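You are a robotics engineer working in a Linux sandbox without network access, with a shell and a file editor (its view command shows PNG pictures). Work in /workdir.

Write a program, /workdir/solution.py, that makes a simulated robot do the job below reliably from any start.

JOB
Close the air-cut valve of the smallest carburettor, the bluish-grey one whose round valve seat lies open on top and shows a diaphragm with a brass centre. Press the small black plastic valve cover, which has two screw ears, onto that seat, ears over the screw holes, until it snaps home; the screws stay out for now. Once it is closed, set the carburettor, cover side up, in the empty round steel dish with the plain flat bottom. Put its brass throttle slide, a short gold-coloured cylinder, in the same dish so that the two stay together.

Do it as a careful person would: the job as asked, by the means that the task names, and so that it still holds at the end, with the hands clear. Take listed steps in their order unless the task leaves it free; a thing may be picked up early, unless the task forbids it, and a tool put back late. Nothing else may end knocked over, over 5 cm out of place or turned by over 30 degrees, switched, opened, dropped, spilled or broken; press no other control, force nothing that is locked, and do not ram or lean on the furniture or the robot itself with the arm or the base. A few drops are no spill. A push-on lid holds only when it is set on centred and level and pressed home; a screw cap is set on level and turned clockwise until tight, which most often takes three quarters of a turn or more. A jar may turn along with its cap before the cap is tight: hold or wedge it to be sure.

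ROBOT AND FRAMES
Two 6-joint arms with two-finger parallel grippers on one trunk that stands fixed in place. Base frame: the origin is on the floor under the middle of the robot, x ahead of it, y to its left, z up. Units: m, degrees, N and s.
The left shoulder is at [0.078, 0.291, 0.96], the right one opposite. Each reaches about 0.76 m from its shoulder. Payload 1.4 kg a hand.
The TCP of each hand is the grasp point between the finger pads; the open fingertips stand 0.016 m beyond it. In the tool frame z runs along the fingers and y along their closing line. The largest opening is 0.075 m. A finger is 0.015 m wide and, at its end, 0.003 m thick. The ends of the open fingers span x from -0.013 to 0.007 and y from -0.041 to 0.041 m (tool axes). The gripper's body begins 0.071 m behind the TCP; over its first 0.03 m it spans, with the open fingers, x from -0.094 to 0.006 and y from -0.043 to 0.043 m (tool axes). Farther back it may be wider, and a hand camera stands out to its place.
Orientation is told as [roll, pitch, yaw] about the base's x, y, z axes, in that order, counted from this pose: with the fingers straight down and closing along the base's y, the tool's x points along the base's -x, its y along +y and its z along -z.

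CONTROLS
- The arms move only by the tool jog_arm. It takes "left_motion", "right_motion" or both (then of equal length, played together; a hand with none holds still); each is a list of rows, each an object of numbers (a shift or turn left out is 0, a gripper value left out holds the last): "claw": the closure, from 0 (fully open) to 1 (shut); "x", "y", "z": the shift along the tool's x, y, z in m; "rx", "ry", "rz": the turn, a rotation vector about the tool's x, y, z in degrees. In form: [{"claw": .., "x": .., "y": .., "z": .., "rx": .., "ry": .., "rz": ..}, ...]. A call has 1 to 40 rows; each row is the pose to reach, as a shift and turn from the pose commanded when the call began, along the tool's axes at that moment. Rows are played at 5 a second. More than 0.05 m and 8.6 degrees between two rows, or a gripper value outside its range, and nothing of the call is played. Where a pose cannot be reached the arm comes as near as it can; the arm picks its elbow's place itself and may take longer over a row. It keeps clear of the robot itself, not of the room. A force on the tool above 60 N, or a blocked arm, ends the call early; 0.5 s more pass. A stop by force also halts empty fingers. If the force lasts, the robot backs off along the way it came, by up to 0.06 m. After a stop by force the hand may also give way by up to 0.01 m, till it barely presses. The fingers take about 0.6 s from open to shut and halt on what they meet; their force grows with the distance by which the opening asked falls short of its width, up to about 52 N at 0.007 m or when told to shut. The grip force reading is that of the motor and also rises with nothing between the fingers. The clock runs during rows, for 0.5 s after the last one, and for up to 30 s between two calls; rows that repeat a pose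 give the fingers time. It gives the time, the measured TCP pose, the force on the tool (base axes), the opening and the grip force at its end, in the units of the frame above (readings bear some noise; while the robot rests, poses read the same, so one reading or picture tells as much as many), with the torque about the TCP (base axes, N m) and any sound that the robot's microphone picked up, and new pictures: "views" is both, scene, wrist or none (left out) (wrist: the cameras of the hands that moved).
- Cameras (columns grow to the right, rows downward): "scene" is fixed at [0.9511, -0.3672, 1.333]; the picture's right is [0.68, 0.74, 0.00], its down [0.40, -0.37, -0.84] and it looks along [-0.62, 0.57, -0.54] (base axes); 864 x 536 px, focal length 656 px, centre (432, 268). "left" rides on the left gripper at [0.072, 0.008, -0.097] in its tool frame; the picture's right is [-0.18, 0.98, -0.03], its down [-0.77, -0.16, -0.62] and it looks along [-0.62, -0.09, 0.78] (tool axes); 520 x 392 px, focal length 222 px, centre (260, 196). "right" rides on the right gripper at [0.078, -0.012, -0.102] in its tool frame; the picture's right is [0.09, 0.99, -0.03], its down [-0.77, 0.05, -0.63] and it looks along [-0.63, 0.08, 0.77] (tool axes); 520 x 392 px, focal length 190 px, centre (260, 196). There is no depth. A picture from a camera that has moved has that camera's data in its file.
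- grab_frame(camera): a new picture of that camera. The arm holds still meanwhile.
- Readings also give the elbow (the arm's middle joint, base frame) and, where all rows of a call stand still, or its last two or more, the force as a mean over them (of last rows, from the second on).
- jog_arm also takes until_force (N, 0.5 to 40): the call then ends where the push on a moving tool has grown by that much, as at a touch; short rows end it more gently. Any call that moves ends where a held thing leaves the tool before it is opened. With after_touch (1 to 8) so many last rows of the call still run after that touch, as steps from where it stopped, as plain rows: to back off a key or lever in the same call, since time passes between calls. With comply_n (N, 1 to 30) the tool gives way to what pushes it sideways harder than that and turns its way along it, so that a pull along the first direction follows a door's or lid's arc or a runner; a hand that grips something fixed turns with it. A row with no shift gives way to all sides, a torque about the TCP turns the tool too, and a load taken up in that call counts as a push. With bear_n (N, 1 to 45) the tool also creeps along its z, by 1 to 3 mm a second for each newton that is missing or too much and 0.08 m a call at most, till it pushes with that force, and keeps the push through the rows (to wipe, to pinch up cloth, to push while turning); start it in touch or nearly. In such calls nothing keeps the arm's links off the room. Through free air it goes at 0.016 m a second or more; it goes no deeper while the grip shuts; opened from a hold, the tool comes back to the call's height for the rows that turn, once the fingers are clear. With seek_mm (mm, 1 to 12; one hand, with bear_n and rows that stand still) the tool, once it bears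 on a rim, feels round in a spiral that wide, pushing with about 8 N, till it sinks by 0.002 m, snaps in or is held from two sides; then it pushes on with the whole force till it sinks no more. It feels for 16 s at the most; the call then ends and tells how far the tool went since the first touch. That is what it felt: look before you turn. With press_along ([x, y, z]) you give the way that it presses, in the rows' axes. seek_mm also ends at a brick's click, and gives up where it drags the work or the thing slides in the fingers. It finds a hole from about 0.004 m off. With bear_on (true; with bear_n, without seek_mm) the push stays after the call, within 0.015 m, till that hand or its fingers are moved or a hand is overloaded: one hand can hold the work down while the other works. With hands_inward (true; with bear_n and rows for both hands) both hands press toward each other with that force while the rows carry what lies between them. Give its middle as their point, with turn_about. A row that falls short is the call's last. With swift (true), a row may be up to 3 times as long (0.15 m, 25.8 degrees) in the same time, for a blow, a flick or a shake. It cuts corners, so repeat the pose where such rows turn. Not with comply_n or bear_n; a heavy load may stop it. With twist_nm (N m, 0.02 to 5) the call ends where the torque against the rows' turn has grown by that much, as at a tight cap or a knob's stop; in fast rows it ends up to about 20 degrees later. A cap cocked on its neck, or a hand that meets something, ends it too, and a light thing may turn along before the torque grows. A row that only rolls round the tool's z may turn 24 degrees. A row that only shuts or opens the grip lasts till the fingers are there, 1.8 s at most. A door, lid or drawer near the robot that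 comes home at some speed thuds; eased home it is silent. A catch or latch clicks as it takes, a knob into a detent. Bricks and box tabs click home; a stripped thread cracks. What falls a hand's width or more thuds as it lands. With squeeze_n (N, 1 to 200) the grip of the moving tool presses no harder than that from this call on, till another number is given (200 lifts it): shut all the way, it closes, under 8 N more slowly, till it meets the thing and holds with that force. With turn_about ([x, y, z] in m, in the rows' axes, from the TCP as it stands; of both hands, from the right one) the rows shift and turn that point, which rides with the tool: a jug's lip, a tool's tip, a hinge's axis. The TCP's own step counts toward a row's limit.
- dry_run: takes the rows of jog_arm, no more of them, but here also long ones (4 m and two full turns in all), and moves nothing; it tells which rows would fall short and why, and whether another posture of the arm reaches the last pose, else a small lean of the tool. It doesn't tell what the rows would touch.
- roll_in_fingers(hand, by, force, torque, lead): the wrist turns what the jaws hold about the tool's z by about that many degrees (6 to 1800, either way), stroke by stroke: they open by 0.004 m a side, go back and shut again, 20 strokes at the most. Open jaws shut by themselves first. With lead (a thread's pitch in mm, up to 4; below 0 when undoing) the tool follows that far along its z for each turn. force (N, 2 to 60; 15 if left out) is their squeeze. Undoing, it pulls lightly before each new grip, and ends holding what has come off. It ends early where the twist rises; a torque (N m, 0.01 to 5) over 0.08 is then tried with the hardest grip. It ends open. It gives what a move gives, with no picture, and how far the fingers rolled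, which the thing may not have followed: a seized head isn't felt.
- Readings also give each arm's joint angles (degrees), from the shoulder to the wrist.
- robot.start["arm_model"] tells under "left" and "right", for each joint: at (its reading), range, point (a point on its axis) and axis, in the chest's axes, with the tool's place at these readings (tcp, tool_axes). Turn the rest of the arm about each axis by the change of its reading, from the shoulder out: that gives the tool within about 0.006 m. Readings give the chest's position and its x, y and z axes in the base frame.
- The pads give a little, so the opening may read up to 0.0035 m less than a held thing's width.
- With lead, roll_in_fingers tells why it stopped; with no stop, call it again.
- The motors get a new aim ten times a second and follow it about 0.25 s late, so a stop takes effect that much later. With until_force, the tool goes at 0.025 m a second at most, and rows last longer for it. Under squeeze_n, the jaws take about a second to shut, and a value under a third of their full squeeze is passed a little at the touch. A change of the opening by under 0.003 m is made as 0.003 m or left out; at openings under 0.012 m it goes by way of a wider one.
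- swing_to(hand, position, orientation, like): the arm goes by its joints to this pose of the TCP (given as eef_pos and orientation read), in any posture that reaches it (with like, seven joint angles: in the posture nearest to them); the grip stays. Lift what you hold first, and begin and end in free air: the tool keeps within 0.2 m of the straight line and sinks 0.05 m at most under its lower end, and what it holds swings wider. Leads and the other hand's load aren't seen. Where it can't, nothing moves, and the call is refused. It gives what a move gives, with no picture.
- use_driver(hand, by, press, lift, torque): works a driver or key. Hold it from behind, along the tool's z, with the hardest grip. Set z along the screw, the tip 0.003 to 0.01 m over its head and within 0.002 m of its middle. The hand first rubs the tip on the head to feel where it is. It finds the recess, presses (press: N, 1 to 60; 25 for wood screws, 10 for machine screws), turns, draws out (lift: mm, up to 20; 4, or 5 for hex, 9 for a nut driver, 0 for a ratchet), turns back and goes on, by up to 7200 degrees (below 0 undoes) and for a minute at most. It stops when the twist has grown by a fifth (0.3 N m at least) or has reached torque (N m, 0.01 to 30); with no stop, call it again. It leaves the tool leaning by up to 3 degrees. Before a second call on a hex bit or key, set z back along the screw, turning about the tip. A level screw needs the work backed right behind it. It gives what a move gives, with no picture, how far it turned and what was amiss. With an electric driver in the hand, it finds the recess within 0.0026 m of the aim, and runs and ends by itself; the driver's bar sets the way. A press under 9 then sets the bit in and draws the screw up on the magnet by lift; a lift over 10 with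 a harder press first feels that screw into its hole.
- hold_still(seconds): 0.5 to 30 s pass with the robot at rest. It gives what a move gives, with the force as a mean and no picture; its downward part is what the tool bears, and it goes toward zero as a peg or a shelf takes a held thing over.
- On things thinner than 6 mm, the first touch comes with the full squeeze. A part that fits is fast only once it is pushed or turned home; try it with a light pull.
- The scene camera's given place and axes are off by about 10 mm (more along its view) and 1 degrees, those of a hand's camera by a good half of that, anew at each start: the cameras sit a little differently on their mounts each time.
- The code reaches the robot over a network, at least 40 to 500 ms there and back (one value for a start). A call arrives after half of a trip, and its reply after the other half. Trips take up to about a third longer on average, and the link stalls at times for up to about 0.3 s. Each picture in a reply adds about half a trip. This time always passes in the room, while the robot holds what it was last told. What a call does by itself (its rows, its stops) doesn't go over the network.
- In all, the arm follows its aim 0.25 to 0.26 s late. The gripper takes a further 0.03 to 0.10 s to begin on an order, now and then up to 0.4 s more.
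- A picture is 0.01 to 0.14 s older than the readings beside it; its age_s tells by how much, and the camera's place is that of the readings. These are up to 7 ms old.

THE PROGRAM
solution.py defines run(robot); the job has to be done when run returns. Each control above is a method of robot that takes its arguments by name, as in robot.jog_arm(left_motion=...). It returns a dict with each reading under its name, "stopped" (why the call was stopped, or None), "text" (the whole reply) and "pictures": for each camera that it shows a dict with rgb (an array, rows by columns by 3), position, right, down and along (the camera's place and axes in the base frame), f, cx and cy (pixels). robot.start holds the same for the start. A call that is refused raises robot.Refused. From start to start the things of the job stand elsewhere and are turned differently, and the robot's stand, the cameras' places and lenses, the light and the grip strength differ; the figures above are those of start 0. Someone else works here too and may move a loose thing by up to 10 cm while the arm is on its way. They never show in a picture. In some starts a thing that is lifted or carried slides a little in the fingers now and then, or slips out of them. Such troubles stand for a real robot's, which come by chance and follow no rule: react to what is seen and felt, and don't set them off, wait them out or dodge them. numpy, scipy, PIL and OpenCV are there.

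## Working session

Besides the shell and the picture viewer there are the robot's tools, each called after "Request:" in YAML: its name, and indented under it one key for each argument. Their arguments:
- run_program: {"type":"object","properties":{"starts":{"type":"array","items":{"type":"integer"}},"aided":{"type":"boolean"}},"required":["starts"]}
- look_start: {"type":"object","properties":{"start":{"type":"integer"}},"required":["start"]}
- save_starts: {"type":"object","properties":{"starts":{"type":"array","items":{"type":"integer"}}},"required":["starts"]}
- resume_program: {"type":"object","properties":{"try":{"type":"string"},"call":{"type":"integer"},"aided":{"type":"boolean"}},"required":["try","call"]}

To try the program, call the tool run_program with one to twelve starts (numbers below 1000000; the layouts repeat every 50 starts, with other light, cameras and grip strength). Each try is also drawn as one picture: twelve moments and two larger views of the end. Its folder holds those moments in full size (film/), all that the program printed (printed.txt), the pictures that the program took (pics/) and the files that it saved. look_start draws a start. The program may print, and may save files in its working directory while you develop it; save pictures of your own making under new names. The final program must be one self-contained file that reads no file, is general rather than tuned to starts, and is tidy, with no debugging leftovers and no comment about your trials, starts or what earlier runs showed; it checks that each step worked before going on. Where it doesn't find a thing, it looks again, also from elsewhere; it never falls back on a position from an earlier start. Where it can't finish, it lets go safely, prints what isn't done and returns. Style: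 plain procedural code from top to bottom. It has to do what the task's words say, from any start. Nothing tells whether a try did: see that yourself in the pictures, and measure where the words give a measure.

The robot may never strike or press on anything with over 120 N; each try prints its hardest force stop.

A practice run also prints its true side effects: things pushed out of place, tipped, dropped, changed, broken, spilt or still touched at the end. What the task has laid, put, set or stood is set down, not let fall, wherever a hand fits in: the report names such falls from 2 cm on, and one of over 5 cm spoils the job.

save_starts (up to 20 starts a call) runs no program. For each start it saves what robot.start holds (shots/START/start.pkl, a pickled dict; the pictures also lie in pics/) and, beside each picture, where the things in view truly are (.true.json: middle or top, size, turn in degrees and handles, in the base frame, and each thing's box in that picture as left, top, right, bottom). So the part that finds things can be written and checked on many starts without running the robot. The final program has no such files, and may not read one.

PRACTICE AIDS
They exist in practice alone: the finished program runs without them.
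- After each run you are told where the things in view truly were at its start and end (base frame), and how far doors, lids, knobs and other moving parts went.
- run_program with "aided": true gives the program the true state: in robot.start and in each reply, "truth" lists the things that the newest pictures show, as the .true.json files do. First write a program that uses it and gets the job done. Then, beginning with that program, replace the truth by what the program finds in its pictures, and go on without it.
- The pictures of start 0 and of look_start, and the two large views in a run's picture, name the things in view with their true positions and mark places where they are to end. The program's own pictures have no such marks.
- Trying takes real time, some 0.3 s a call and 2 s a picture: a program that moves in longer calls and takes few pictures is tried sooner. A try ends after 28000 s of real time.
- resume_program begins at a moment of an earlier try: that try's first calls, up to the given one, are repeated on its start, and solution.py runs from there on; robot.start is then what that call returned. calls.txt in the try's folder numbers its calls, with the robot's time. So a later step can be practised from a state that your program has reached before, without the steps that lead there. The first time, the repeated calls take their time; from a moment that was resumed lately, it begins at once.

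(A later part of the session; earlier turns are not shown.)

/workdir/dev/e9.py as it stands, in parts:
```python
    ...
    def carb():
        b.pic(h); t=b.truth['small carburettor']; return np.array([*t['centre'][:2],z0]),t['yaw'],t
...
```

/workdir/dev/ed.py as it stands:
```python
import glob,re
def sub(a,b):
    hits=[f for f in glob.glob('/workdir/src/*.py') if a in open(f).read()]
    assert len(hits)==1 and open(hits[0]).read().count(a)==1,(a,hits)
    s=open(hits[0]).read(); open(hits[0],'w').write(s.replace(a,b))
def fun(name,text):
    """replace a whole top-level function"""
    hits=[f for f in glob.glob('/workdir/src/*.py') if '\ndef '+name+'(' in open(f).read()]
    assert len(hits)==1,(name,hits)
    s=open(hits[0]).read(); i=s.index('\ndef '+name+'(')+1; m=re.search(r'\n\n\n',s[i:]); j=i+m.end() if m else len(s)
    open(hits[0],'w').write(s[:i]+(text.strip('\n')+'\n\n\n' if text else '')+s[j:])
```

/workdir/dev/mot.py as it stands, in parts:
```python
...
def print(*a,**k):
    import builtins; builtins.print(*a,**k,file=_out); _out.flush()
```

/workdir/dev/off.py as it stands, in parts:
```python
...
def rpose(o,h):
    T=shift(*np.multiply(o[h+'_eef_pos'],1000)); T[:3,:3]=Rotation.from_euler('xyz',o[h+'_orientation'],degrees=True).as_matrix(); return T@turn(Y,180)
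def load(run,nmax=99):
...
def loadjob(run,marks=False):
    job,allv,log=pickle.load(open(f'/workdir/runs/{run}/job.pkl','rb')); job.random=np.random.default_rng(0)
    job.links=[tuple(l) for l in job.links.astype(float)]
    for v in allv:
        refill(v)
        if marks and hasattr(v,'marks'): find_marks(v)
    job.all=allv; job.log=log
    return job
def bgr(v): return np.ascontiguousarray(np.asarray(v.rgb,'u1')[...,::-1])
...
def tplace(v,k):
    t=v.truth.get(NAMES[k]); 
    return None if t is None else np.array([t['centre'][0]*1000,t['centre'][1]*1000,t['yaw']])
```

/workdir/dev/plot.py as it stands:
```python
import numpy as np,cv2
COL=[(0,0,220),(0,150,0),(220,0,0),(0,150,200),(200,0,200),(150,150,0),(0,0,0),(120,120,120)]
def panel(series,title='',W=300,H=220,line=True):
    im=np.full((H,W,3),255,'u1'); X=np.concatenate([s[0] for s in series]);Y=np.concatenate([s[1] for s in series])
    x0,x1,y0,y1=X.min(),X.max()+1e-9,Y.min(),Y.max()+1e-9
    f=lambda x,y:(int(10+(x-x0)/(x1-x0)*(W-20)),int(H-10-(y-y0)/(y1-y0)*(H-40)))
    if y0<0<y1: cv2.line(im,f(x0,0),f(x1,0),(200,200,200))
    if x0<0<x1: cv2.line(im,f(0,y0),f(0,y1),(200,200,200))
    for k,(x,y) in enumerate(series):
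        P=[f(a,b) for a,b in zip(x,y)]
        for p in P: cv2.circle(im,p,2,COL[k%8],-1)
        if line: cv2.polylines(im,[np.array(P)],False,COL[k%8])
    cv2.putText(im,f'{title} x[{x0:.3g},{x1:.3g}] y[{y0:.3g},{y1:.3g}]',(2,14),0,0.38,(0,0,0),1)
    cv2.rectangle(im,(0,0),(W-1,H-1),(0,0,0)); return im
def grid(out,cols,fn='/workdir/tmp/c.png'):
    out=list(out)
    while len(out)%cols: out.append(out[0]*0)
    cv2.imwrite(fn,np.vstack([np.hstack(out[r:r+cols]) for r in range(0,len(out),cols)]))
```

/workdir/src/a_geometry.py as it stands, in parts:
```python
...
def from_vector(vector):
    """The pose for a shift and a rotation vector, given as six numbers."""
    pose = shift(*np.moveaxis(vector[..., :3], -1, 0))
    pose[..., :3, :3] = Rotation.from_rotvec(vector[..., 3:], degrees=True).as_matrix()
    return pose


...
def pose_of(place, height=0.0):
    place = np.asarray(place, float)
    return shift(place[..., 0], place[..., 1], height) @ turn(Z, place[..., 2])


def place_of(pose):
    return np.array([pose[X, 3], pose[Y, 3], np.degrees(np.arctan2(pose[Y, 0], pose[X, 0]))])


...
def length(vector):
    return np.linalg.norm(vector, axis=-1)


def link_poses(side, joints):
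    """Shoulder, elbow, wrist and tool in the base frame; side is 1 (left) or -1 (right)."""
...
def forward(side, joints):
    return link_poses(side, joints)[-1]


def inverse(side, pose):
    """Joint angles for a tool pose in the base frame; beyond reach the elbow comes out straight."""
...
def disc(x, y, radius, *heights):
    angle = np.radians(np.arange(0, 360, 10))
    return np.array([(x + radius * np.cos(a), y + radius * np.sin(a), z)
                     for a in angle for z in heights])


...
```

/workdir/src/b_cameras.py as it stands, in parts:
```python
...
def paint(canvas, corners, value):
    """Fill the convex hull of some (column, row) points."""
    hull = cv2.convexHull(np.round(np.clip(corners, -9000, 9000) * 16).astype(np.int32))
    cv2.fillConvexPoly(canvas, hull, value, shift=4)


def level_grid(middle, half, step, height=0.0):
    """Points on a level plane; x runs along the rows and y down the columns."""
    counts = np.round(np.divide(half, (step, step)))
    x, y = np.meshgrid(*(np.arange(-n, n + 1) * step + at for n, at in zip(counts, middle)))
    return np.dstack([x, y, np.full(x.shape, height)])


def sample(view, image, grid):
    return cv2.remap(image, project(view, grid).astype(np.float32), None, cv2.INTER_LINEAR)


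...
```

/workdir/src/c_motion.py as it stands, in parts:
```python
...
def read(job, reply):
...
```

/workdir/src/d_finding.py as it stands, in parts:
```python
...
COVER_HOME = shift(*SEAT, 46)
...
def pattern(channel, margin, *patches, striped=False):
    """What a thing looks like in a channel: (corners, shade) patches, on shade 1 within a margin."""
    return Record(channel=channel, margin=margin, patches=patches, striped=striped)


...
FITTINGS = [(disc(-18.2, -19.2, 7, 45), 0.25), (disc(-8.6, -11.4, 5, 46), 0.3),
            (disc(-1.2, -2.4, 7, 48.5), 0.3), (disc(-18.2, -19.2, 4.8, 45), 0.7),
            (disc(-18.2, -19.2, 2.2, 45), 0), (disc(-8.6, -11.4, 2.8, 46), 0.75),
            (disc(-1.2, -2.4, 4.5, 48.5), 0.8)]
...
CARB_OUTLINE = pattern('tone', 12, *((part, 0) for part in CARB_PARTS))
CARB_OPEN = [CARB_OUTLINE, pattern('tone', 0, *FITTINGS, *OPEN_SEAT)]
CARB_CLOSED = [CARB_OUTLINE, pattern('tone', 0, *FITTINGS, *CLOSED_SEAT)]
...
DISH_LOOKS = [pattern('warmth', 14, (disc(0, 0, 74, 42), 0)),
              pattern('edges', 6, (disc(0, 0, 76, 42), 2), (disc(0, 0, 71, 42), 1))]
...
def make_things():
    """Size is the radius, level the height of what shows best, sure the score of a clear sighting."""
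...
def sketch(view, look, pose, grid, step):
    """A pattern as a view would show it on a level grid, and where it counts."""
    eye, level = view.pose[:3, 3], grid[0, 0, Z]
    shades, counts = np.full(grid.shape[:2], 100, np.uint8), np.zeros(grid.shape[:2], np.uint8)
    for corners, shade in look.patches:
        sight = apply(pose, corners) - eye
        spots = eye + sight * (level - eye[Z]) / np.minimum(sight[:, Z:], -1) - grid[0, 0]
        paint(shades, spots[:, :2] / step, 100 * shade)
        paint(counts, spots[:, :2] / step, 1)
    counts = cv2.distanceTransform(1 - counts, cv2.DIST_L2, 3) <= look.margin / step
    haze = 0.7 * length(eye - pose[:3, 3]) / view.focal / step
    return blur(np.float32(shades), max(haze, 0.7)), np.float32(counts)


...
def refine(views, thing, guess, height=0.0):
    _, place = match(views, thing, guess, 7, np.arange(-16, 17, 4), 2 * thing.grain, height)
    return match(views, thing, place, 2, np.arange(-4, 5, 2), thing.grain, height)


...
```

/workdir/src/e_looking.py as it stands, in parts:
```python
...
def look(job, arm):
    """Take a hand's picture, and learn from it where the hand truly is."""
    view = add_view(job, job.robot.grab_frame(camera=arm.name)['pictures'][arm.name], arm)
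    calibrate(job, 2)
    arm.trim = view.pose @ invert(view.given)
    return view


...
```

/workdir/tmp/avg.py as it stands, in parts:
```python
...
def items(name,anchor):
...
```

```bash
cd /workdir && ls shots | tr '\n' ' '; ls shots/0 shots/0/pics; cat > tmp/q2.py <<'E'
import json,glob,numpy as np,pickle
NAMES=dict(carb='small carburettor',cover='black valve cover',dish='steel parts dish',slide='brass throttle slide')
L={}
for s in range(40):
    T={}
    for f in glob.glob(f'/workdir/shots/{s}/pics/*.true.json'):
        d=json.load(open(f)); d=d if isinstance(d,list) else d.get('things',d)
        for t in d: T[t['name']]=t
    L[s]={k:(T[n]['centre'][0]*1000,T[n]['centre'][1]*1000,T[n]['yaw']) for k,n in NAMES.items() if n in T}
    c=L[s].get('carb'); 
    if c is None: print(s,'none'); continue
    o=[]
    for sd in (1,-1):
        d=np.hypot(c[0]-60,c[1]-300*sd); b=np.degrees(np.arctan2(c[1]-300*sd,c[0]-60))
        if d<760: o.append('%d@%d'%(d,(c[2]-b-90+180)%360-180))
    print(s,*o,end=' | ')
pickle.dump(L,open('/workdir/tmp/layouts.pkl','wb'))
E
python tmp/q2.py
```

```text
0 1 10 11 12 13 14 15 16 17 18 19 2 20 21 22 23 24 25 26 27 28 29 3 30 31 32 33 34 35 36 37 38 39 4 5 6 7 8 9 shots/0:
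pics
start.pkl

shots/0/pics:
000_left.json
000_left.png
000_left.true.json
000_right.json
000_right.png
000_right.true.json
000_scene.json
000_scene.png
000_scene.true.json
0 660@97 679@44 | 1 530@-128 472@157 | 2 697@-51 356@-111 | 3 656@-120 619@-176 | 4 708@-136 351@165 | 5 634@-52 526@-113 | 6 463@-40 499@-117 | 7 618@126 644@69 | 8 414@141 456@54 | 9 668@-107 613@-163 | 10 684@-112 407@-172 | 11 456@145 413@58 | 12 490@-127 | 13 482@-25 519@-98 | 14 534@92 556@25 | 15 654@-104 | 16 529@22 409@-56 | 17 676@65 | 18 699@32 722@-16 | 19 430@32 514@-45 | 20 495@-154 393@121 | 21 448@169 467@87 | 22 440@-27 521@-104 | 23 529@-139 360@137 | 24 408@-105 450@165 | 25 718@101 650@50 | 26 491@5 462@-72 | 27 574@102 547@37 | 28 529@23 629@-38 | 29 724@8 | 30 691@-81 693@-132 | 31 497@-15 462@-93 | 32 488@-99 564@-168 | 33 559@-39 424@-113 | 34 695@-70 606@-124 | 35 426@-18 504@-98 | 36 709@127 661@75 | 37 684@-81 | 38 550@-39 366@-118 | 39 712@-122 606@-175 | 
```

```bash
cd /workdir && cat > dev/lg.py <<'E'
# lg.py RUN arm a b : calls with pose, force, truth
exec(open('/workdir/dev/off.py').read())
job,allv,log=pickle.load(open(f'/workdir/runs/{sys.argv[1]}/job.pkl','rb')); h=sys.argv[2]
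for i in range(int(sys.argv[3]),int(sys.argv[4])+1):
    n,k,o=log[i]; rows=k.get(h+'_motion') or []
    s=f'{i} {n[:4]} {len(rows)}'
    if h+'_eef_pos' in o: s+=f" tip{(rpose(o,h)@[0,0,16,1])[:3].round(1)} F{o[h+'_wrist_force']} w{o[h+'_gripper_width']*1000:.1f}"
    for t in o.get('truth') or []:
        for key in sys.argv[5:]:
            if t['name']==NAMES[key]: s+=f" {key}{[round(x*1000) for x in t['centre']]} y{t['yaw']:.0f} t{t.get('tilt')}"
    print(s,[l for l in o['text'].split('\n') if l.startswith('heard')] or '')
E
python dev/lg.py 021_start3 right 176 186 carb cover; grep -h -A3 "confirm ettor" runs/021_start{1,11,15,20}/out.txt | grep -E "press|heard"
```

```text
176 jog_ 14 tip[ 499.9 -276.7  890. ] F[6.4, -0.1, 0.7] w23.6 carb[504, -241, 808] y-36 t0 cover[500, -274, 889] y-34 t1 
177 grab 0 carb[504, -241, 808] y-36 t0 cover[500, -274, 889] y-34 t1 
178 jog_ 9 tip[ 500.5 -278.2  848.7] F[0.1, 1.0, 1.8] w23.6 carb[504, -241, 808] y-36 t0 cover[501, -274, 848] y-34 t1 
179 jog_ 6 tip[ 499.9 -278.5  841.9] F[0.0, -0.6, 1.5] w23.6 carb[504, -241, 808] y-36 t0 cover[501, -274, 841] y-34 t1 
180 jog_ 4 tip[ 499.4 -278.6  840. ] F[-3.8, -0.3, -0.2] w23.6 carb[504, -241, 808] y-36 t0 cover[500, -274, 840] y-34 t1 
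181 jog_ 4 tip[ 498.9 -279.4  840.8] F[-3.0, 0.0, -0.7] w23.6 carb[504, -241, 808] y-36 t0 cover[500, -275, 840] y-34 t1 
182 jog_ 7 tip[ 501.8 -280.   845.6] F[0.4, 0.2, -1.3] w0.0 carb[497, -244, 808] y-41 t0 cover[487, -277, 835] y-37 t0 
183 jog_ 0 tip[ 501.8 -280.   845.5] F[0.8, 0.8, -0.6] w0.0 carb[497, -244, 808] y-41 t0 cover[487, -277, 835] y-37 t0 
184 jog_ 24 tip[ 260.2 -469.9 1043.9] F[2.1, -1.9, 2.5] w0.0 carb[497, -244, 808] y-41 t0 cover[487, -277, 835] y-37 t0 
185 swin 0 tip[ 260.9 -468.6 1042.4] F[1.4, -1.4, 1.8] w0.0 carb[497, -244, 808] y-41 t0 cover[487, -277, 835] y-37 t0 
186 jog_ 1 tip[ 260.8 -468.8 1042.4] F[-0.4, -0.5, 0.1] w74.9 carb[497, -244, 808] y-41 t0 cover[487, -277, 835] y-37 t0 
123    >> jog_arm None ['heard: snap']
123   press 1.5 (1.1 0.5 -0.6 -0.0 -0.1 0.1) bend63 True
124   press 4 (0.9 0.3 -0.9 -0.1 -0.0 0.1) bend63 True
130    >> jog_arm None ['heard: snap']
130   press 1.5 (-0.1 0.4 0.2 0.1 0.0 -0.0) bend74 True
131   press 4 (-0.1 0.8 -0.3 0.2 0.0 0.1) bend74 True
179    >> jog_arm None ['heard: snap']
179   press 1.5 (-0.4 -0.6 -0.9 -0.2 -0.0 0.1) bend65 True
180   press 4 (0.1 -1.0 -1.6 -0.3 -0.1 -0.0) bend65 True
126    >> jog_arm None ['heard: snap']
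126   press 1.5 (-0.6 0.7 0.2 0.2 0.1 0.1) bend75 True
127   press 4 (-0.7 0.6 -0.0 0.1 0.1 0.1) bend75 True
```

```bash
cd /workdir && cat > tmp/q3.py <<'E'
exec(open('/workdir/dev/off.py').read())
job=loadjob('021_start3'); job.things=make_things(); job.dish,job.carb,job.cover,job.slide=job.things
out=[]
for n in (156,196,230,334):
    V=[v for v in job.all if v.n<=n][-2:]
    for L in (CARB_OPEN,CARB_CLOSED,[CARB_OUTLINE,pattern('tone',0,*FITTINGS)]):
        job.carb.looks=L; s,p=refine(V,job.carb,np.array([501,-241,-38.])); print(n,'%.2f'%s,p,end=' | ')
    seat=place_of(pose_of(p)@COVER_HOME); s,q=refine(V,job.cover,seat,47); print('cover %.2f'%s,q-seat)
    for v in V: out.append(sample(v,bgr(v),level_grid(p,64,0.4,47)))
grid(out,4)
E
python tmp/q3.py
```

```text
156 0.73 [ 506.96 -239.74  -35.91] | 156 0.35 [ 506.2  -239.77  -36.2 ] | 156 0.66 [ 506.89 -240.18  -37.52] | cover 0.18 [-1.01  1.43 12.32]
196 0.50 [ 499.16 -242.11  -40.45] | 196 0.73 [ 498.87 -242.2   -41.75] | 196 0.71 [ 499.3  -242.02  -40.55] | cover 0.70 [-2.17  1.32  2.96]
230 0.52 [ 498.84 -242.15  -39.99] | 230 0.67 [ 498.95 -242.52  -41.86] | 230 0.67 [ 499.06 -242.13  -40.48] | cover 0.64 [-2.5   0.8   5.16]
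334 0.49 [ 499.6  -241.47  -40.5 ] | 334 0.72 [ 499.38 -241.65  -41.82] | 334 0.69 [ 499.77 -241.81  -40.57] | cover 0.70 [-2.37  1.46  2.68]
```

View /workdir/tmp/c.png

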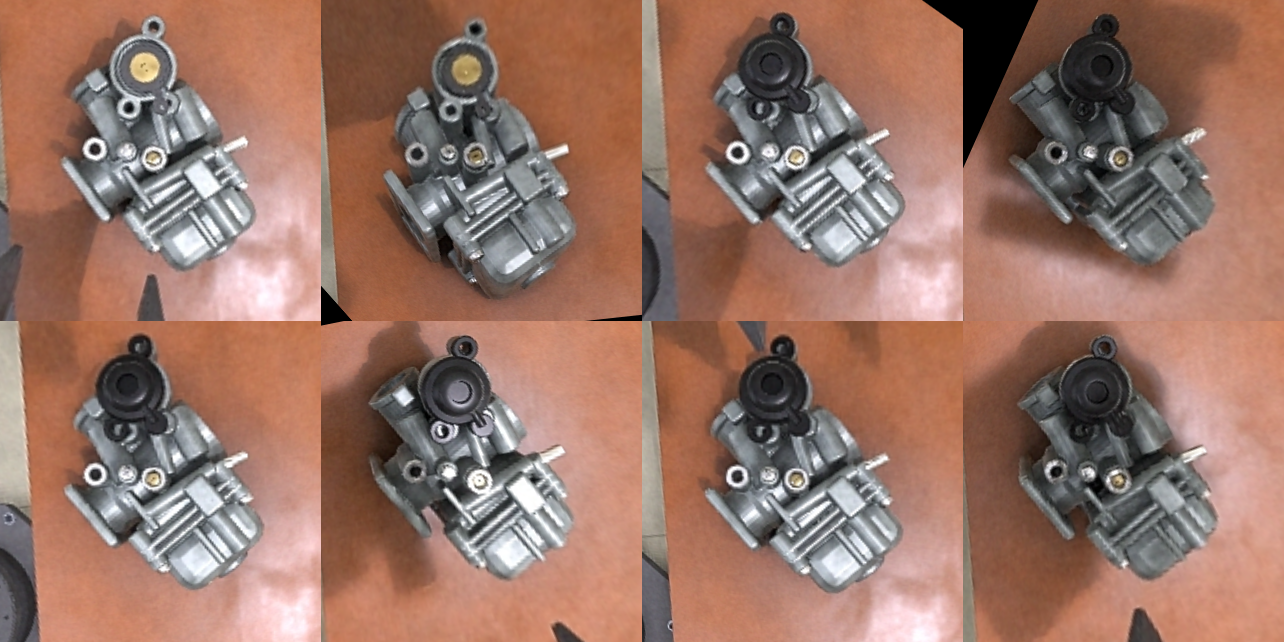

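```bash
cd /workdir && python - <<'E'
import sys; sys.path.insert(0,'dev')
from ed import *
sub('''        paint(shades, spots[:, :2] / step, 100 * shade)
        paint(counts, spots[:, :2] / step, 1)
    counts = cv2.distanceTransform(1 - counts, cv2.DIST_L2, 3) <= look.margin / step
''','''        paint(counts, spots[:, :2] / step, 2 if shade is None else 1)
        if shade is not None:
            paint(shades, spots[:, :2] / step, 100 * shade)
    distance = cv2.distanceTransform(np.uint8(counts == 0), cv2.DIST_L2, 3) * step
    counts = (distance <= look.margin) & (counts < 2)
''')
E
cat > tmp/q4.py <<'E'
exec(open('/workdir/dev/off.py').read())
import re
W=pattern('warmth', 14, (disc(0, 0, 74, 42), 0)); WH=pattern('warmth', 14, (disc(0, 0, 74, 42), 0),(disc(0,0,50,42),None))
E1=DISH_LOOKS[1]; EH=pattern('edges', 7, (disc(0, 0, 76, 42), 2), (disc(0, 0, 71, 42), 1),(disc(0,0,66,42),None))
A=[CARB_OUTLINE,pattern('tone',0,*FITTINGS)]
for r in sys.argv[1:]:
    job=loadjob(r); job.things=make_things(); job.dish,job.carb,job.cover,job.slide=job.things
    L=re.findall(r'(\d+) inspect (\w+) (\S+) \((\S+) (\S+) (\S+)\)',open(f'runs/{r}/out.txt').read())
    for n,k,s,*p in L:
        V=[v for v in job.all if v.n<=int(n)][-2:]; p=np.array(p,float)
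        if k=='dish':
            o=[]
            for m in ([W],[WH],[W,EH],[EH]):
                job.dish.looks=m; s2,q=refine(V,job.dish,p); o.append('%.2f %s'%(s2,(q-p)[:2].round(1)))
            print(r[4:],n,'dish' if length((tplace(V[-1],'dish')-p)[:2])<40 else 'FALSE',s,*o)
        if k=='ettor' and length((tplace(V[-1],'dish')-p)[:2])<50:
            o=[]
            for m in (A,A[1:],CARB_OPEN,CARB_CLOSED,CARB_OPEN[1:],CARB_CLOSED[1:]):
                job.carb.dish_looks=m; s2,q=refine(V,job.carb,p,14); o.append('%.2f %s'%(s2,(q-p).round(0)))
            print(r[4:],n,'carb',s,*o)
E
python tmp/q4.py 021_start{1,11,15,20} | awk 'NR<=48'
```

```text
start1 84 dish 0.68 0.89 [1.5 0.8] 0.89 [1.5 0.8] 0.70 [0.9 0.5] 0.52 [0.6 0.4]
start1 134 dish 0.70 0.90 [0.2 0.3] 0.90 [0.2 0.3] 0.72 [0.3 1.2] 0.54 [0.3 1.4]
start1 172 dish 0.58 0.90 [1.  0.5] 0.90 [1.1 0.6] 0.72 [0.9 0.3] 0.55 [0.9 0.3]
start1 176 carb 0.78 0.44 [ 1.  0. -0.] 0.60 [ 1.  0. -0.] 0.26 [ 1.  0. -0.] 0.53 [ 1.  0. -1.] 0.24 [ 1. -0. -0.] 0.78 [ 1.  0. -1.]
start1 200 dish 0.57 0.90 [0.4 0.4] 0.90 [0.4 0.4] 0.73 [0.2 0.9] 0.56 [0.2 1.1]
start1 204 carb 0.76 0.39 [ 0.  0. -0.] 0.57 [ 0.  0. -0.] 0.22 [-0.  0. -0.] 0.48 [-0.  1.  1.] 0.23 [ 0.  0. -0.] 0.76 [ 0.  0. -1.]
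start11 83 dish 0.60 0.90 [ 0.2 -0.4] 0.90 [ 0.2 -0.3] 0.61 [0.6 1.7] 0.34 [0.6 2.3]
start11 89 FALSE 0.38 0.51 [ 0.9 -1.3] 0.45 [ 2.1 -3.8] 0.29 [-0.4  1. ] 0.07 [-0.8  1.1]
start11 95 FALSE 0.35 0.54 [-1.1 -2.1] 0.50 [-1.  -1.5] 0.29 [ 0.5 -0.2] 0.06 [2.1 3.9]
start11 139 dish 0.60 0.88 [ 1.  -0.3] 0.88 [ 1.  -0.3] 0.59 [0.6 1.1] 0.31 [0.3 2.2]
start11 173 dish 0.51 0.92 [0.  0.9] 0.91 [-0.   0.9] 0.62 [1.  0.5] 0.33 [1.3 0.4]
start11 177 carb 0.78 0.47 [ 0.  2. -0.] 0.56 [ 0.  2. -0.] 0.30 [ 0.  2. -1.] 0.57 [0. 1. 0.] 0.22 [0. 1. 1.] 0.79 [0. 1. 0.]
start11 205 dish 0.48 0.84 [0.4 1.5] 0.87 [0.4 1.4] 0.59 [1.3 1.1] 0.35 [1.5 0.8]
start11 243 dish 0.48 0.88 [-0.2  0.9] 0.90 [-0.   0.8] 0.59 [ 1.3 -0.1] 0.32 [ 1.9 -0.5]
start11 247 FALSE 0.28 0.40 [-5.4  5.5] 0.33 [0.1 3.5] 0.23 [0. 1.] 0.08 [0.2 0.7]
start11 253 FALSE 0.37 0.44 [-1.6 -1.9] 0.40 [-2.1 -0.7] 0.27 [-0.5 -0.1] 0.12 [0.  0.6]
start11 293 dish 0.48 0.86 [-0.2  0.8] 0.88 [-0.2  0.9] 0.60 [1.3 0.4] 0.35 [1.7 0.1]
start11 297 FALSE 0.40 0.50 [ 2.2 10. ] 0.46 [2.6 6.1] 0.29 [ 0.6 -0.2] 0.10 [ 0.2 -0.7]
start11 301 FALSE 0.27 0.46 [ -9.1 -10. ] 0.39 [-10. -10.] 0.25 [-8.3 -5.6] 0.07 [-8.8 -4.9]
start11 309 dish 0.49 0.85 [0.  0.6] 0.87 [-0.   0.4] 0.63 [1.1 0.5] 0.42 [1.5 0.4]
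start11 313 FALSE 0.40 0.51 [-0.2  6.9] 0.45 [0.4 4.5] 0.28 [-0.   0.3] 0.07 [-0.3 -0.1]
start11 317 FALSE 0.28 0.46 [ 2.9 -1.9] 0.40 [ 3.3 -1.2] 0.24 [-0.5 -2.4] 0.04 [-0.3 -0.2]
start11 321 carb 0.80 0.48 [0. 0. 2.] 0.61 [0. 0. 1.] 0.32 [0. 0. 1.] 0.58 [1. 1. 1.] 0.28 [0. 0. 2.] 0.80 [1. 0. 1.]
start15 84 dish 0.69 0.87 [0.7 0. ] 0.87 [ 0.7 -0.1] 0.72 [0.4 0.9] 0.59 [0.4 1.1]
start15 191 dish 0.64 0.81 [0.9 0.9] 0.82 [0.9 0.9] 0.65 [0.8 0.9] 0.49 [0.8 0.9]
start15 227 dish 0.54 0.83 [0.8 0.5] 0.83 [0.8 0.5] 0.67 [1.1 0.3] 0.53 [1.1 0.3]
start15 231 carb 0.69 0.36 [ 0.  0. -1.] 0.62 [ 0.  0. -1.] 0.21 [0. 1. 1.] 0.39 [ 0.  1. -0.] 0.33 [0. 1. 1.] 0.69 [ 0.  1. -0.]
start15 260 dish 0.60 0.92 [1.  0.8] 0.92 [1.  0.8] 0.76 [0.8 0.4] 0.60 [0.8 0.4]
start15 264 carb 0.72 0.41 [0. 1. 0.] 0.61 [0. 1. 0.] 0.22 [0. 1. 1.] 0.46 [0. 1. 0.] 0.24 [ 0.  0. -0.] 0.72 [ 0.  1. -0.]
start15 298 dish 0.51 0.81 [1.1 1.7] 0.82 [1.1 1.7] 0.65 [0.8 0.7] 0.49 [0.7 0.4]
start15 302 carb 0.73 0.39 [ 1.  1. -0.] 0.66 [ 1.  1. -0.] 0.20 [1. 1. 0.] 0.43 [ 1.  1. -1.] 0.28 [ 1.  1. -0.] 0.73 [ 1.  1. -1.]
start20 87 dish 0.63 0.85 [0.2 0.4] 0.85 [0.3 0.4] 0.65 [-0.   0.4] 0.45 [-0.1  0.4]
start20 137 dish 0.62 0.81 [1.  0.4] 0.81 [0.9 0.4] 0.63 [1.  0.2] 0.44 [1.1 0.1]
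start20 169 dish 0.44 0.78 [1.  0.3] 0.79 [0.9 0.3] 0.54 [ 0.6 -1.9] 0.31 [ 0.3 -2.5]
start20 207 dish 0.50 0.87 [ 0.5 -0.1] 0.87 [ 0.5 -0. ] 0.61 [0.3 0.4] 0.36 [-0.5  0.7]
start20 213 FALSE 0.36 0.50 [-2.5 -0.5] 0.46 [-3.9 -1.5] 0.29 [-5.4 -2.4] 0.06 [10.  -0.6]
start20 217 FALSE 0.26 0.38 [0.7 3.5] 0.30 [-2.1 10. ] 0.22 [ 0.8 -0.4] 0.07 [ 0.7 -1. ]
start20 223 carb 0.78 0.46 [ 0.  0. -0.] 0.72 [ 0.  0. -0.] 0.25 [-0.  0. -1.] 0.50 [ 0.  1. -0.] 0.30 [-0.  0. -2.] 0.79 [ 0.  1. -0.]
start20 252 dish 0.46 0.79 [ 0.6 -0.7] 0.81 [ 0.6 -0.8] 0.60 [1.2 0.3] 0.42 [1.1 0.4]
start20 290 dish 0.49 0.81 [1.3 0.8] 0.84 [1.4 0.7] 0.63 [0.3 1. ] 0.45 [-0.   1.1]
start20 296 FALSE 0.38 0.48 [ 0.5 -1.3] 0.45 [-1.  -0.8] 0.29 [ 0.2 -0.9] 0.10 [ 1.  -0.9]
start20 300 FALSE 0.29 0.42 [-0.1  2.8] 0.34 [-1.5  6.2] 0.25 [0.9 0.2] 0.08 [ 0.9 -0.1]
start20 339 dish 0.43 0.74 [1.  1.4] 0.77 [0.7 1.2] 0.56 [1.3 1.6] 0.38 [1.3 1.6]
start20 345 FALSE 0.37 0.54 [2.6 0.3] 0.49 [ 2.4 -0.4] 0.31 [ 0.2 -0.1] 0.09 [-0.4  0.3]
start20 349 FALSE 0.26 0.38 [10.  -3.7] 0.32 [ 1.5 10. ] 0.21 [0.6 8.7] 0.06 [0.3 8.6]
start20 357 dish 0.47 0.81 [0.1 0. ] 0.83 [ 0.1 -0. ] 0.60 [0.6 0.8] 0.39 [0.8 0.9]
start20 363 FALSE 0.40 0.54 [-0.7 -0. ] 0.48 [-2.4 -0.1] 0.31 [-8.6  0.7] 0.10 [-9.1  0.7]
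start20 367 FALSE 0.25 0.38 [-0.9 -1.5] 0.34 [-3.6  0.3] 0.22 [ 0.8 -0.1] 0.06 [1.  0.2]
```

```bash
cd /workdir && cat > tmp/q5.py <<'E'
exec(open('/workdir/dev/off.py').read())
job,allv,log=pickle.load(open(f'/workdir/runs/{sys.argv[1]}/job.pkl','rb')); h=sys.argv[2]; sd=1 if h=='left' else -1
print([a.zero for a in job.arms])
for i in range(int(sys.argv[3]),int(sys.argv[4])+1):
    n,k,o=log[i]
    if h+'_eef_pos' in o: print(i,inverse(sd,rpose(o,h)),(rpose(o,h)@[0,0,16,1])[:3].round(1),o[h+'_wrist_force'])
E
python tmp/q5.py 021_start0 left 219 237
```

```text
[array([-0.02,  0.82,  0.44, -0.72,  0.74, -0.71]), array([-1.03,  0.63,  0.58, -1.12, -2.87,  1.46])]
219 [-47.27  61.67  21.52  79.45  -9.04 108.27] [472.4 -43.4 869. ] [1.0, 0.0, 1.7]
220 [-47.49  60.99  28.38  73.37  -9.39 107.74] [471.6 -43.8 845. ] [3.8, -2.7, 0.2]
221 [-46.47  64.16  33.01  65.72  -9.43 108.53] [480.8 -39.9 797.8] [1.2, -1.5, 1.7]
222 [-46.22  64.56  33.63  64.53  -9.48 108.8 ] [483.2 -38.8 791.8] [0.2, -0.6, 0.7]
223 [-46.4   64.55  33.97  64.34  -9.1  108.7 ] [480.7 -40.2 789.9] [1.5, -1.2, 0.9]
224 [-46.24  64.69  33.83  64.35  -9.42 108.65] [482.4 -38.6 789.7] [-3.6, 4.3, 0.8]
225 [-46.46  64.79  33.46  64.93  -9.42 108.68] [480.5 -39.5 790.3] [-3.0, 3.5, -0.8]
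226 [-46.48  64.51  33.85  64.29  -9.46 108.65] [481.6 -40.7 791.3] [-3.9, 4.2, -0.6]
227 [-46.49  64.62  34.36  64.1   -9.39 108.67] [480.  -39.4 787.8] [-3.9, 4.0, 0.7]
228 [-46.42  64.55  33.46  64.72  -9.48 108.7 ] [482.  -40.2 792.6] [2.1, -1.8, -0.2]
229 [-46.41  64.64  34.22  64.19  -9.17 108.66] [480.2 -39.5 788. ] [-4.1, 3.2, 0.4]
230 [-46.3   64.3   34.28  64.47  -9.38 108.87] [481.  -38.  790.9] [-5.4, 4.7, -0.7]
231 [-46.45  64.34  34.83  63.76  -9.44 108.83] [480.3 -39.2 788.3] [-1.1, 2.4, -0.4]
232 [-46.47  64.03  35.2   63.62  -9.41 108.82] [479.9 -39.2 789.4] [3.4, -2.9, -1.4]
233 [-46.47  64.23  34.47  63.43  -9.39 108.74] [482.5 -41.9 791.2] [2.0, -2.4, 0.5]
234 [-46.5   64.11  35.04  63.69  -9.41 108.8 ] [479.9 -39.5 789.3] [2.2, -3.2, 1.1]
235 [-46.44  64.25  34.23  63.96  -9.38 108.82] [481.9 -41.  791.9] [-2.2, 4.3, -0.9]
236 [-46.42  64.43  34.59  64.14  -9.41 108.82] [480.  -38.5 788.5] [-1.9, 3.6, 0.4]
237 [-46.46  64.53  34.38  64.34  -9.45 108.77] [479.7 -38.6 788.5] [-4.3, 5.0, 0.1]
```

```bash
cd /workdir && python dev/lg.py 021_start0 left 285 303 cover
```

```text
285 jog_ 7 tip[477.1 -40.5 844.9] F[4.3, -3.0, -0.7] w41.0 cover[489, -30, 787] y-87 t0 
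286 jog_ 9 tip[485.  -35.  796.9] F[-3.5, 3.1, 0.9] w41.0 cover[489, -30, 787] y-87 t0 
287 jog_ 4 tip[485.9 -34.4 800.7] F[-2.4, 2.0, -1.2] w41.0 cover[489, -30, 787] y-87 t0 
288 jog_ 4 tip[484.9 -35.5 796.2] F[-4.5, 3.6, -0.1] w41.0 cover[489, -30, 787] y-87 t0 
289 jog_ 4 tip[484.8 -34.9 797.7] F[2.8, -2.6, -0.9] w41.0 cover[489, -30, 787] y-87 t0 
290 jog_ 6 tip[489.2 -35.9 794.9] F[0.1, -0.6, 1.4] w41.0 cover[489, -30, 787] y-87 t0 
291 jog_ 5 tip[485.5 -34.8 788.1] F[1.6, -1.8, 0.7] w41.0 cover[489, -30, 787] y-87 t0 
292 jog_ 4 tip[485.3 -35.2 790.6] F[-0.8, 1.1, -1.6] w41.0 cover[489, -30, 787] y-87 t0 
293 jog_ 4 tip[487.  -36.5 792.4] F[-1.7, 3.0, -0.3] w41.0 cover[489, -30, 787] y-87 t0 
294 jog_ 4 tip[485.7 -34.7 788.9] F[-5.6, 5.6, -0.2] w41.0 cover[489, -30, 787] y-87 t0 
295 jog_ 4 tip[487.1 -36.9 792.2] F[4.6, -4.1, -0.5] w41.0 cover[489, -30, 787] y-87 t0 
296 jog_ 4 tip[484.6 -33.5 787.8] F[-9.9, 10.6, 0.3] w41.0 cover[489, -30, 787] y-87 t0 
297 jog_ 4 tip[487.  -36.7 791.2] F[-0.4, 2.1, -0.3] w41.0 cover[489, -30, 787] y-87 t0 
298 jog_ 4 tip[485.9 -35.9 791.5] F[2.5, -2.4, 0.1] w41.0 cover[489, -30, 787] y-87 t0 
299 jog_ 1 tip[485.8 -35.3 792.5] F[-2.9, 3.8, 0.7] w20.8 cover[488, -30, 787] y-88 t1 
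300 jog_ 16 tip[487.2 -30.7 851.2] F[-2.4, 0.6, -0.9] w20.4 cover[488, -28, 846] y-88 t0 
301 jog_ 5 tip[487.3 -35.  862.6] F[-1.7, 3.4, -0.8] w20.4 cover[490, -31, 857] y-88 t1 
302 jog_ 5 tip[486.2 -32.8 853.6] F[-1.7, 1.6, -0.7] w20.4 cover[488, -30, 848] y-88 t1 
303 jog_ 40 tip[456.   91.5 834.4] F[5.6, -4.1, 0.0] w20.0 cover[456, 94, 830] y-13 t1 
```

```bash
cd /workdir && cat > tmp/q6.py <<'E'
exec(open('/workdir/dev/off.py').read())
def chain(r,h):
    job,allv,log=pickle.load(open(f'/workdir/runs/{r}/job.pkl','rb')); sd=1 if h=='left' else -1
    C=rpose(log[0][2],h); out=[]
    for i,(n,k,o) in enumerate(log):
        if n=='swing_to' and k['hand']==h: C=forward(sd,np.array([40.*sd,0,72,84,0,0]))
        rows=k.get(h+'_motion')
        if rows:
            v=np.array([rows[-1].get(a,0.) for a in ('x','y','z','rx','ry','rz')]); v[:3]*=1000; C=C@from_vector(v)
            out.append((i,len(rows),inverse(sd,C),inverse(sd,rpose(o,h)),o[h+'_gripper_width']*1000))
    return out
if __name__=='__main__':
  O=chain(sys.argv[1],sys.argv[2])
  for a,b in zip(O,O[1:]):
    if int(sys.argv[3])<=b[0]<=int(sys.argv[4]): print(b[0],b[1],'asked',(b[2]-a[3])[:5],'moved',(b[3]-a[3])[:5],'left',(b[2]-b[3])[:5])
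E
python tmp/q6.py 021_start0 left 286 299;  python tmp/q6.py 021_start0 left 222 237
```

```text
286 9 asked [  1.27   1.65   8.97 -10.26   0.13] moved [  1.04   0.63   9.72 -10.64  -0.02] left [ 0.24  1.02 -0.75  0.38  0.15]
287 4 asked [ 0.18 -0.51 -0.4   0.28 -0.46] moved [ 0.02 -0.28 -0.22  0.35 -0.27] left [ 0.16 -0.22 -0.18 -0.08 -0.19]
288 4 asked [-0.07  0.83  0.41 -0.67  0.31] moved [-0.13  0.16  0.68 -0.83  0.1 ] left [ 0.06  0.67 -0.27  0.15  0.21]
289 4 asked [ 0.03 -0.81 -0.5   0.51 -0.26] moved [ 0.02  0.13 -0.59  0.66 -0.05] left [ 0.   -0.93  0.09 -0.15 -0.2 ]
290 6 asked [ 0.45  1.56 -0.27 -1.1  -0.11] moved [ 0.28  0.21  0.33 -1.45  0.05] left [ 0.17  1.35 -0.6   0.35 -0.16]
291 5 asked [-0.14  0.89  0.68 -0.23  0.22] moved [-0.21  0.22  1.03 -0.39 -0.03] left [ 0.07  0.68 -0.35  0.16  0.25]
292 4 asked [-0.07 -0.81 -0.53  0.4  -0.14] moved [-0.05 -0.03 -0.52  0.52  0.  ] left [-0.03 -0.78 -0.01 -0.12 -0.14]
293 4 asked [ 0.01  0.21 -0.13 -0.45  0.  ] moved [ 0.04  0.19 -0.76  0.22 -0.01] left [-0.03  0.01  0.63 -0.67  0.01]
294 4 asked [ 0.01  0.64  0.4  -0.06  0.13] moved [ 0.02  0.31  0.15  0.13 -0.06] left [-0.01  0.33  0.25 -0.2   0.19]
295 4 asked [-0.14 -0.64 -0.42  0.17  0.01] moved [-0.04 -0.21 -0.31 -0.09  0.07] left [-0.1  -0.44 -0.11  0.26 -0.06]
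296 4 asked [0.03 0.49 0.39 0.26 0.11] moved [ 0.05  0.01  0.91 -0.08 -0.03] left [-0.02  0.48 -0.52  0.34  0.14]
297 4 asked [-0.14 -0.81 -0.58 -0.37 -0.12] moved [-0.05  0.   -0.71 -0.12  0.03] left [-0.1  -0.81  0.14 -0.25 -0.15]
298 4 asked [-0.01  0.09  0.21  0.45  0.02] moved [-0.03  0.15 -0.4   0.66 -0.01] left [ 0.01 -0.06  0.61 -0.2   0.03]
299 1 asked [ 0.01 -0.06  0.61 -0.2   0.03] moved [ 0.02  0.09 -0.4   0.51 -0.05] left [-0.01 -0.15  1.02 -0.71  0.08]
222 6 asked [ 0.45  1.1   1.09 -1.57 -0.14] moved [ 0.25  0.41  0.61 -1.19 -0.05] left [ 0.19  0.69  0.47 -0.38 -0.09]
223 4 asked [-0.27  0.45  0.36 -0.12  0.4 ] moved [-0.18 -0.01  0.34 -0.19  0.37] left [-0.09  0.46  0.02  0.07  0.02]
224 4 asked [ 0.19 -0.17 -0.15  0.17 -0.42] moved [ 0.15  0.14 -0.14  0.01 -0.32] left [ 0.04 -0.31 -0.01  0.17 -0.1 ]
225 4 asked [-0.26 -0.39 -0.24  0.41  0.11] moved [-0.22  0.1  -0.36  0.57  0.  ] left [-0.04 -0.49  0.13 -0.16  0.11]
226 4 asked [-0.01 -0.02 -0.05 -0.41  0.2 ] moved [-0.01 -0.28  0.39 -0.63 -0.04] left [ 0.    0.26 -0.44  0.22  0.23]
227 4 asked [-0.02  0.25  0.3   0.22  0.29] moved [-0.01  0.11  0.51 -0.19  0.07] left [-0.01  0.13 -0.21  0.42  0.22]
228 4 asked [-0.03 -0.83 -0.52  0.43 -0.07] moved [ 0.07 -0.07 -0.9   0.62 -0.1 ] left [-0.1  -0.75  0.38 -0.19  0.02]
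229 4 asked [-0.06  0.8   0.45 -0.42  0.46] moved [ 0.01  0.09  0.76 -0.53  0.32] left [-0.07  0.71 -0.31  0.11  0.15]
230 4 asked [ 0.09 -0.81 -0.48  0.42 -0.45] moved [ 0.11 -0.34  0.05  0.28 -0.21] left [-0.02 -0.48 -0.53  0.14 -0.24]
231 4 asked [-0.09  0.44  0.06 -0.63  0.23] moved [-0.16  0.04  0.55 -0.71 -0.07] left [ 0.06  0.4  -0.49  0.08  0.3 ]
232 4 asked [-0.08 -0.74 -0.48  0.36  0.1 ] moved [-0.02 -0.32  0.37 -0.14  0.03] left [-0.06 -0.42 -0.84  0.51  0.07]
233 4 asked [ 0.01 -0.13 -0.37 -0.37  0.15] moved [-0.    0.21 -0.72 -0.19  0.02] left [ 0.01 -0.34  0.35 -0.18  0.13]
234 4 asked [0.03 0.02 0.25 0.69 0.11] moved [-0.02 -0.12  0.57  0.26 -0.02] left [ 0.05  0.14 -0.32  0.43  0.14]
235 4 asked [ 0.03 -0.23 -0.38 -0.22  0.14] moved [ 0.05  0.13 -0.82  0.28  0.03] left [-0.03 -0.36  0.44 -0.5   0.1 ]
236 4 asked [0.05 0.52 0.36 0.18 0.23] moved [ 0.02  0.18  0.36  0.18 -0.03] left [0.02 0.34 0.01 0.   0.26]
237 1 asked [0.02 0.34 0.01 0.   0.26] moved [-0.04  0.1  -0.2   0.2  -0.03] left [ 0.07  0.24  0.21 -0.2   0.29]
```

```bash
cd /workdir && cat > tmp/q7.py <<'E'
exec(open('/workdir/dev/off.py').read())
job,allv,log=pickle.load(open(f'/workdir/runs/021_start0/job.pkl','rb'))
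for h,sd,rg in (('left',1,list(range(290,300))+[5,9,13]),('right',-1,[30,34,38,113,114,115,116,117,118])):
  for i in rg:
    o=log[i][2]
    if h+'_eef_pos' not in o: continue
    j=inverse(sd,rpose(o,h)); print(h,i,j,o[h+'_joint angles'],(np.array(o[h+'_elbow'])*1000-link_poses(sd,j)[1][:3,3]).round(1))
E
python tmp/q7.py
```

```text
left 290 [-45.6   65.97  30.19  66.28  -9.43 105.91] [45.6, 65.9, 0.0, 44.1, 66.1, 99.5, -105.9] [ 0.4 -0.4  0.4]
left 291 [-45.81  66.19  31.22  65.88  -9.46 106.26] [45.8, 66.2, 0.0, 45.0, 65.9, 99.4, -106.2] [-0.3 -0.6  0.3]
left 292 [-45.85  66.16  30.7   66.41  -9.45 105.82] [45.8, 66.1, 0.0, 44.6, 66.3, 99.5, -105.8] [-0.1 -0.5  0.2]
left 293 [-45.82  66.36  29.95  66.63  -9.46 106.01] [45.8, 66.2, 0.0, 44.0, 66.4, 99.5, -106.1] [-0.4 -0.3 -0.1]
left 294 [-45.8   66.67  30.1   66.76  -9.52 106.03] [45.8, 66.6, 0.0, 44.0, 66.7, 99.5, -106.1] [0.1 0.  0.3]
left 295 [-45.84  66.46  29.79  66.67  -9.45 106.09] [45.9, 66.5, 0.0, 43.5, 66.7, 99.5, -106.1] [ 0.4 -0.1 -0.5]
left 296 [-45.79  66.47  30.69  66.59  -9.49 105.9 ] [45.8, 66.5, 0.0, 44.3, 66.7, 99.5, -105.8] [ 0.3 -0.3 -0.5]
left 297 [-45.83  66.48  29.98  66.47  -9.46 105.99] [45.9, 66.5, 0.0, 43.7, 66.5, 99.5, -106.0] [ 0.4 -0.1 -0.5]
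left 298 [-45.86  66.63  29.58  67.13  -9.47 106.  ] [45.9, 66.6, 0.0, 43.5, 67.1, 99.5, -106.0] [0.3 0.2 0.2]
left 299 [-45.84  66.71  29.18  67.63  -9.52 105.99] [45.8, 66.6, 0.0, 43.2, 67.5, 99.5, -106.0] [0.1 0.2 0.5]
left 13 [  5.19  54.32  33.1   75.27  25.24 -85.53] [-5.2, 54.4, 0.0, 46.7, 75.4, 64.8, 85.5] [ 0.4 -0.2 -0.2]
right 30 [ 49.28  42.68  59.79  13.04  13.44 -23.39] [49.3, 42.7, 0.0, 73.5, 13.1, 103.4, -23.4] [ 0.2  0.2 -0.1]
right 34 [ 17.62  58.71  22.37  55.63 -45.65 -86.88] [17.6, 58.7, 0.0, 36.0, 55.8, 44.4, -86.9] [ 0.1 -0.5 -0.1]
right 114 [ 19.06  51.23  58.02   3.7  -25.32 -20.39] [19.0, 51.2, 0.0, 71.8, 3.7, 64.6, -20.4] [-0.7  0.3 -0.5]
right 115 [ 19.19  53.52  60.16  -0.87 -25.26 -20.2 ] [19.2, 53.5, 0.0, 74.0, -0.9, 64.7, -20.2] [-0.3 -0.5  0.2]
right 116 [ 20.06  57.8   54.61   0.25 -24.47 -19.57] [20.1, 57.8, 0.0, 68.4, 0.2, 65.5, -19.5] [0.4 0.7 0.2]
right 117 [ 21.7   66.85  41.27   4.12 -23.15 -18.51] [21.7, 66.8, 0.0, 55.1, 4.0, 66.8, -18.5] [ 0.1 -0.2  0.2]
right 118 [ 21.67  66.89  41.2    3.84 -23.21 -18.22] [21.7, 66.9, 0.0, 54.9, 3.9, 66.9, -18.2] [-0.  -0.1  0.4]
```

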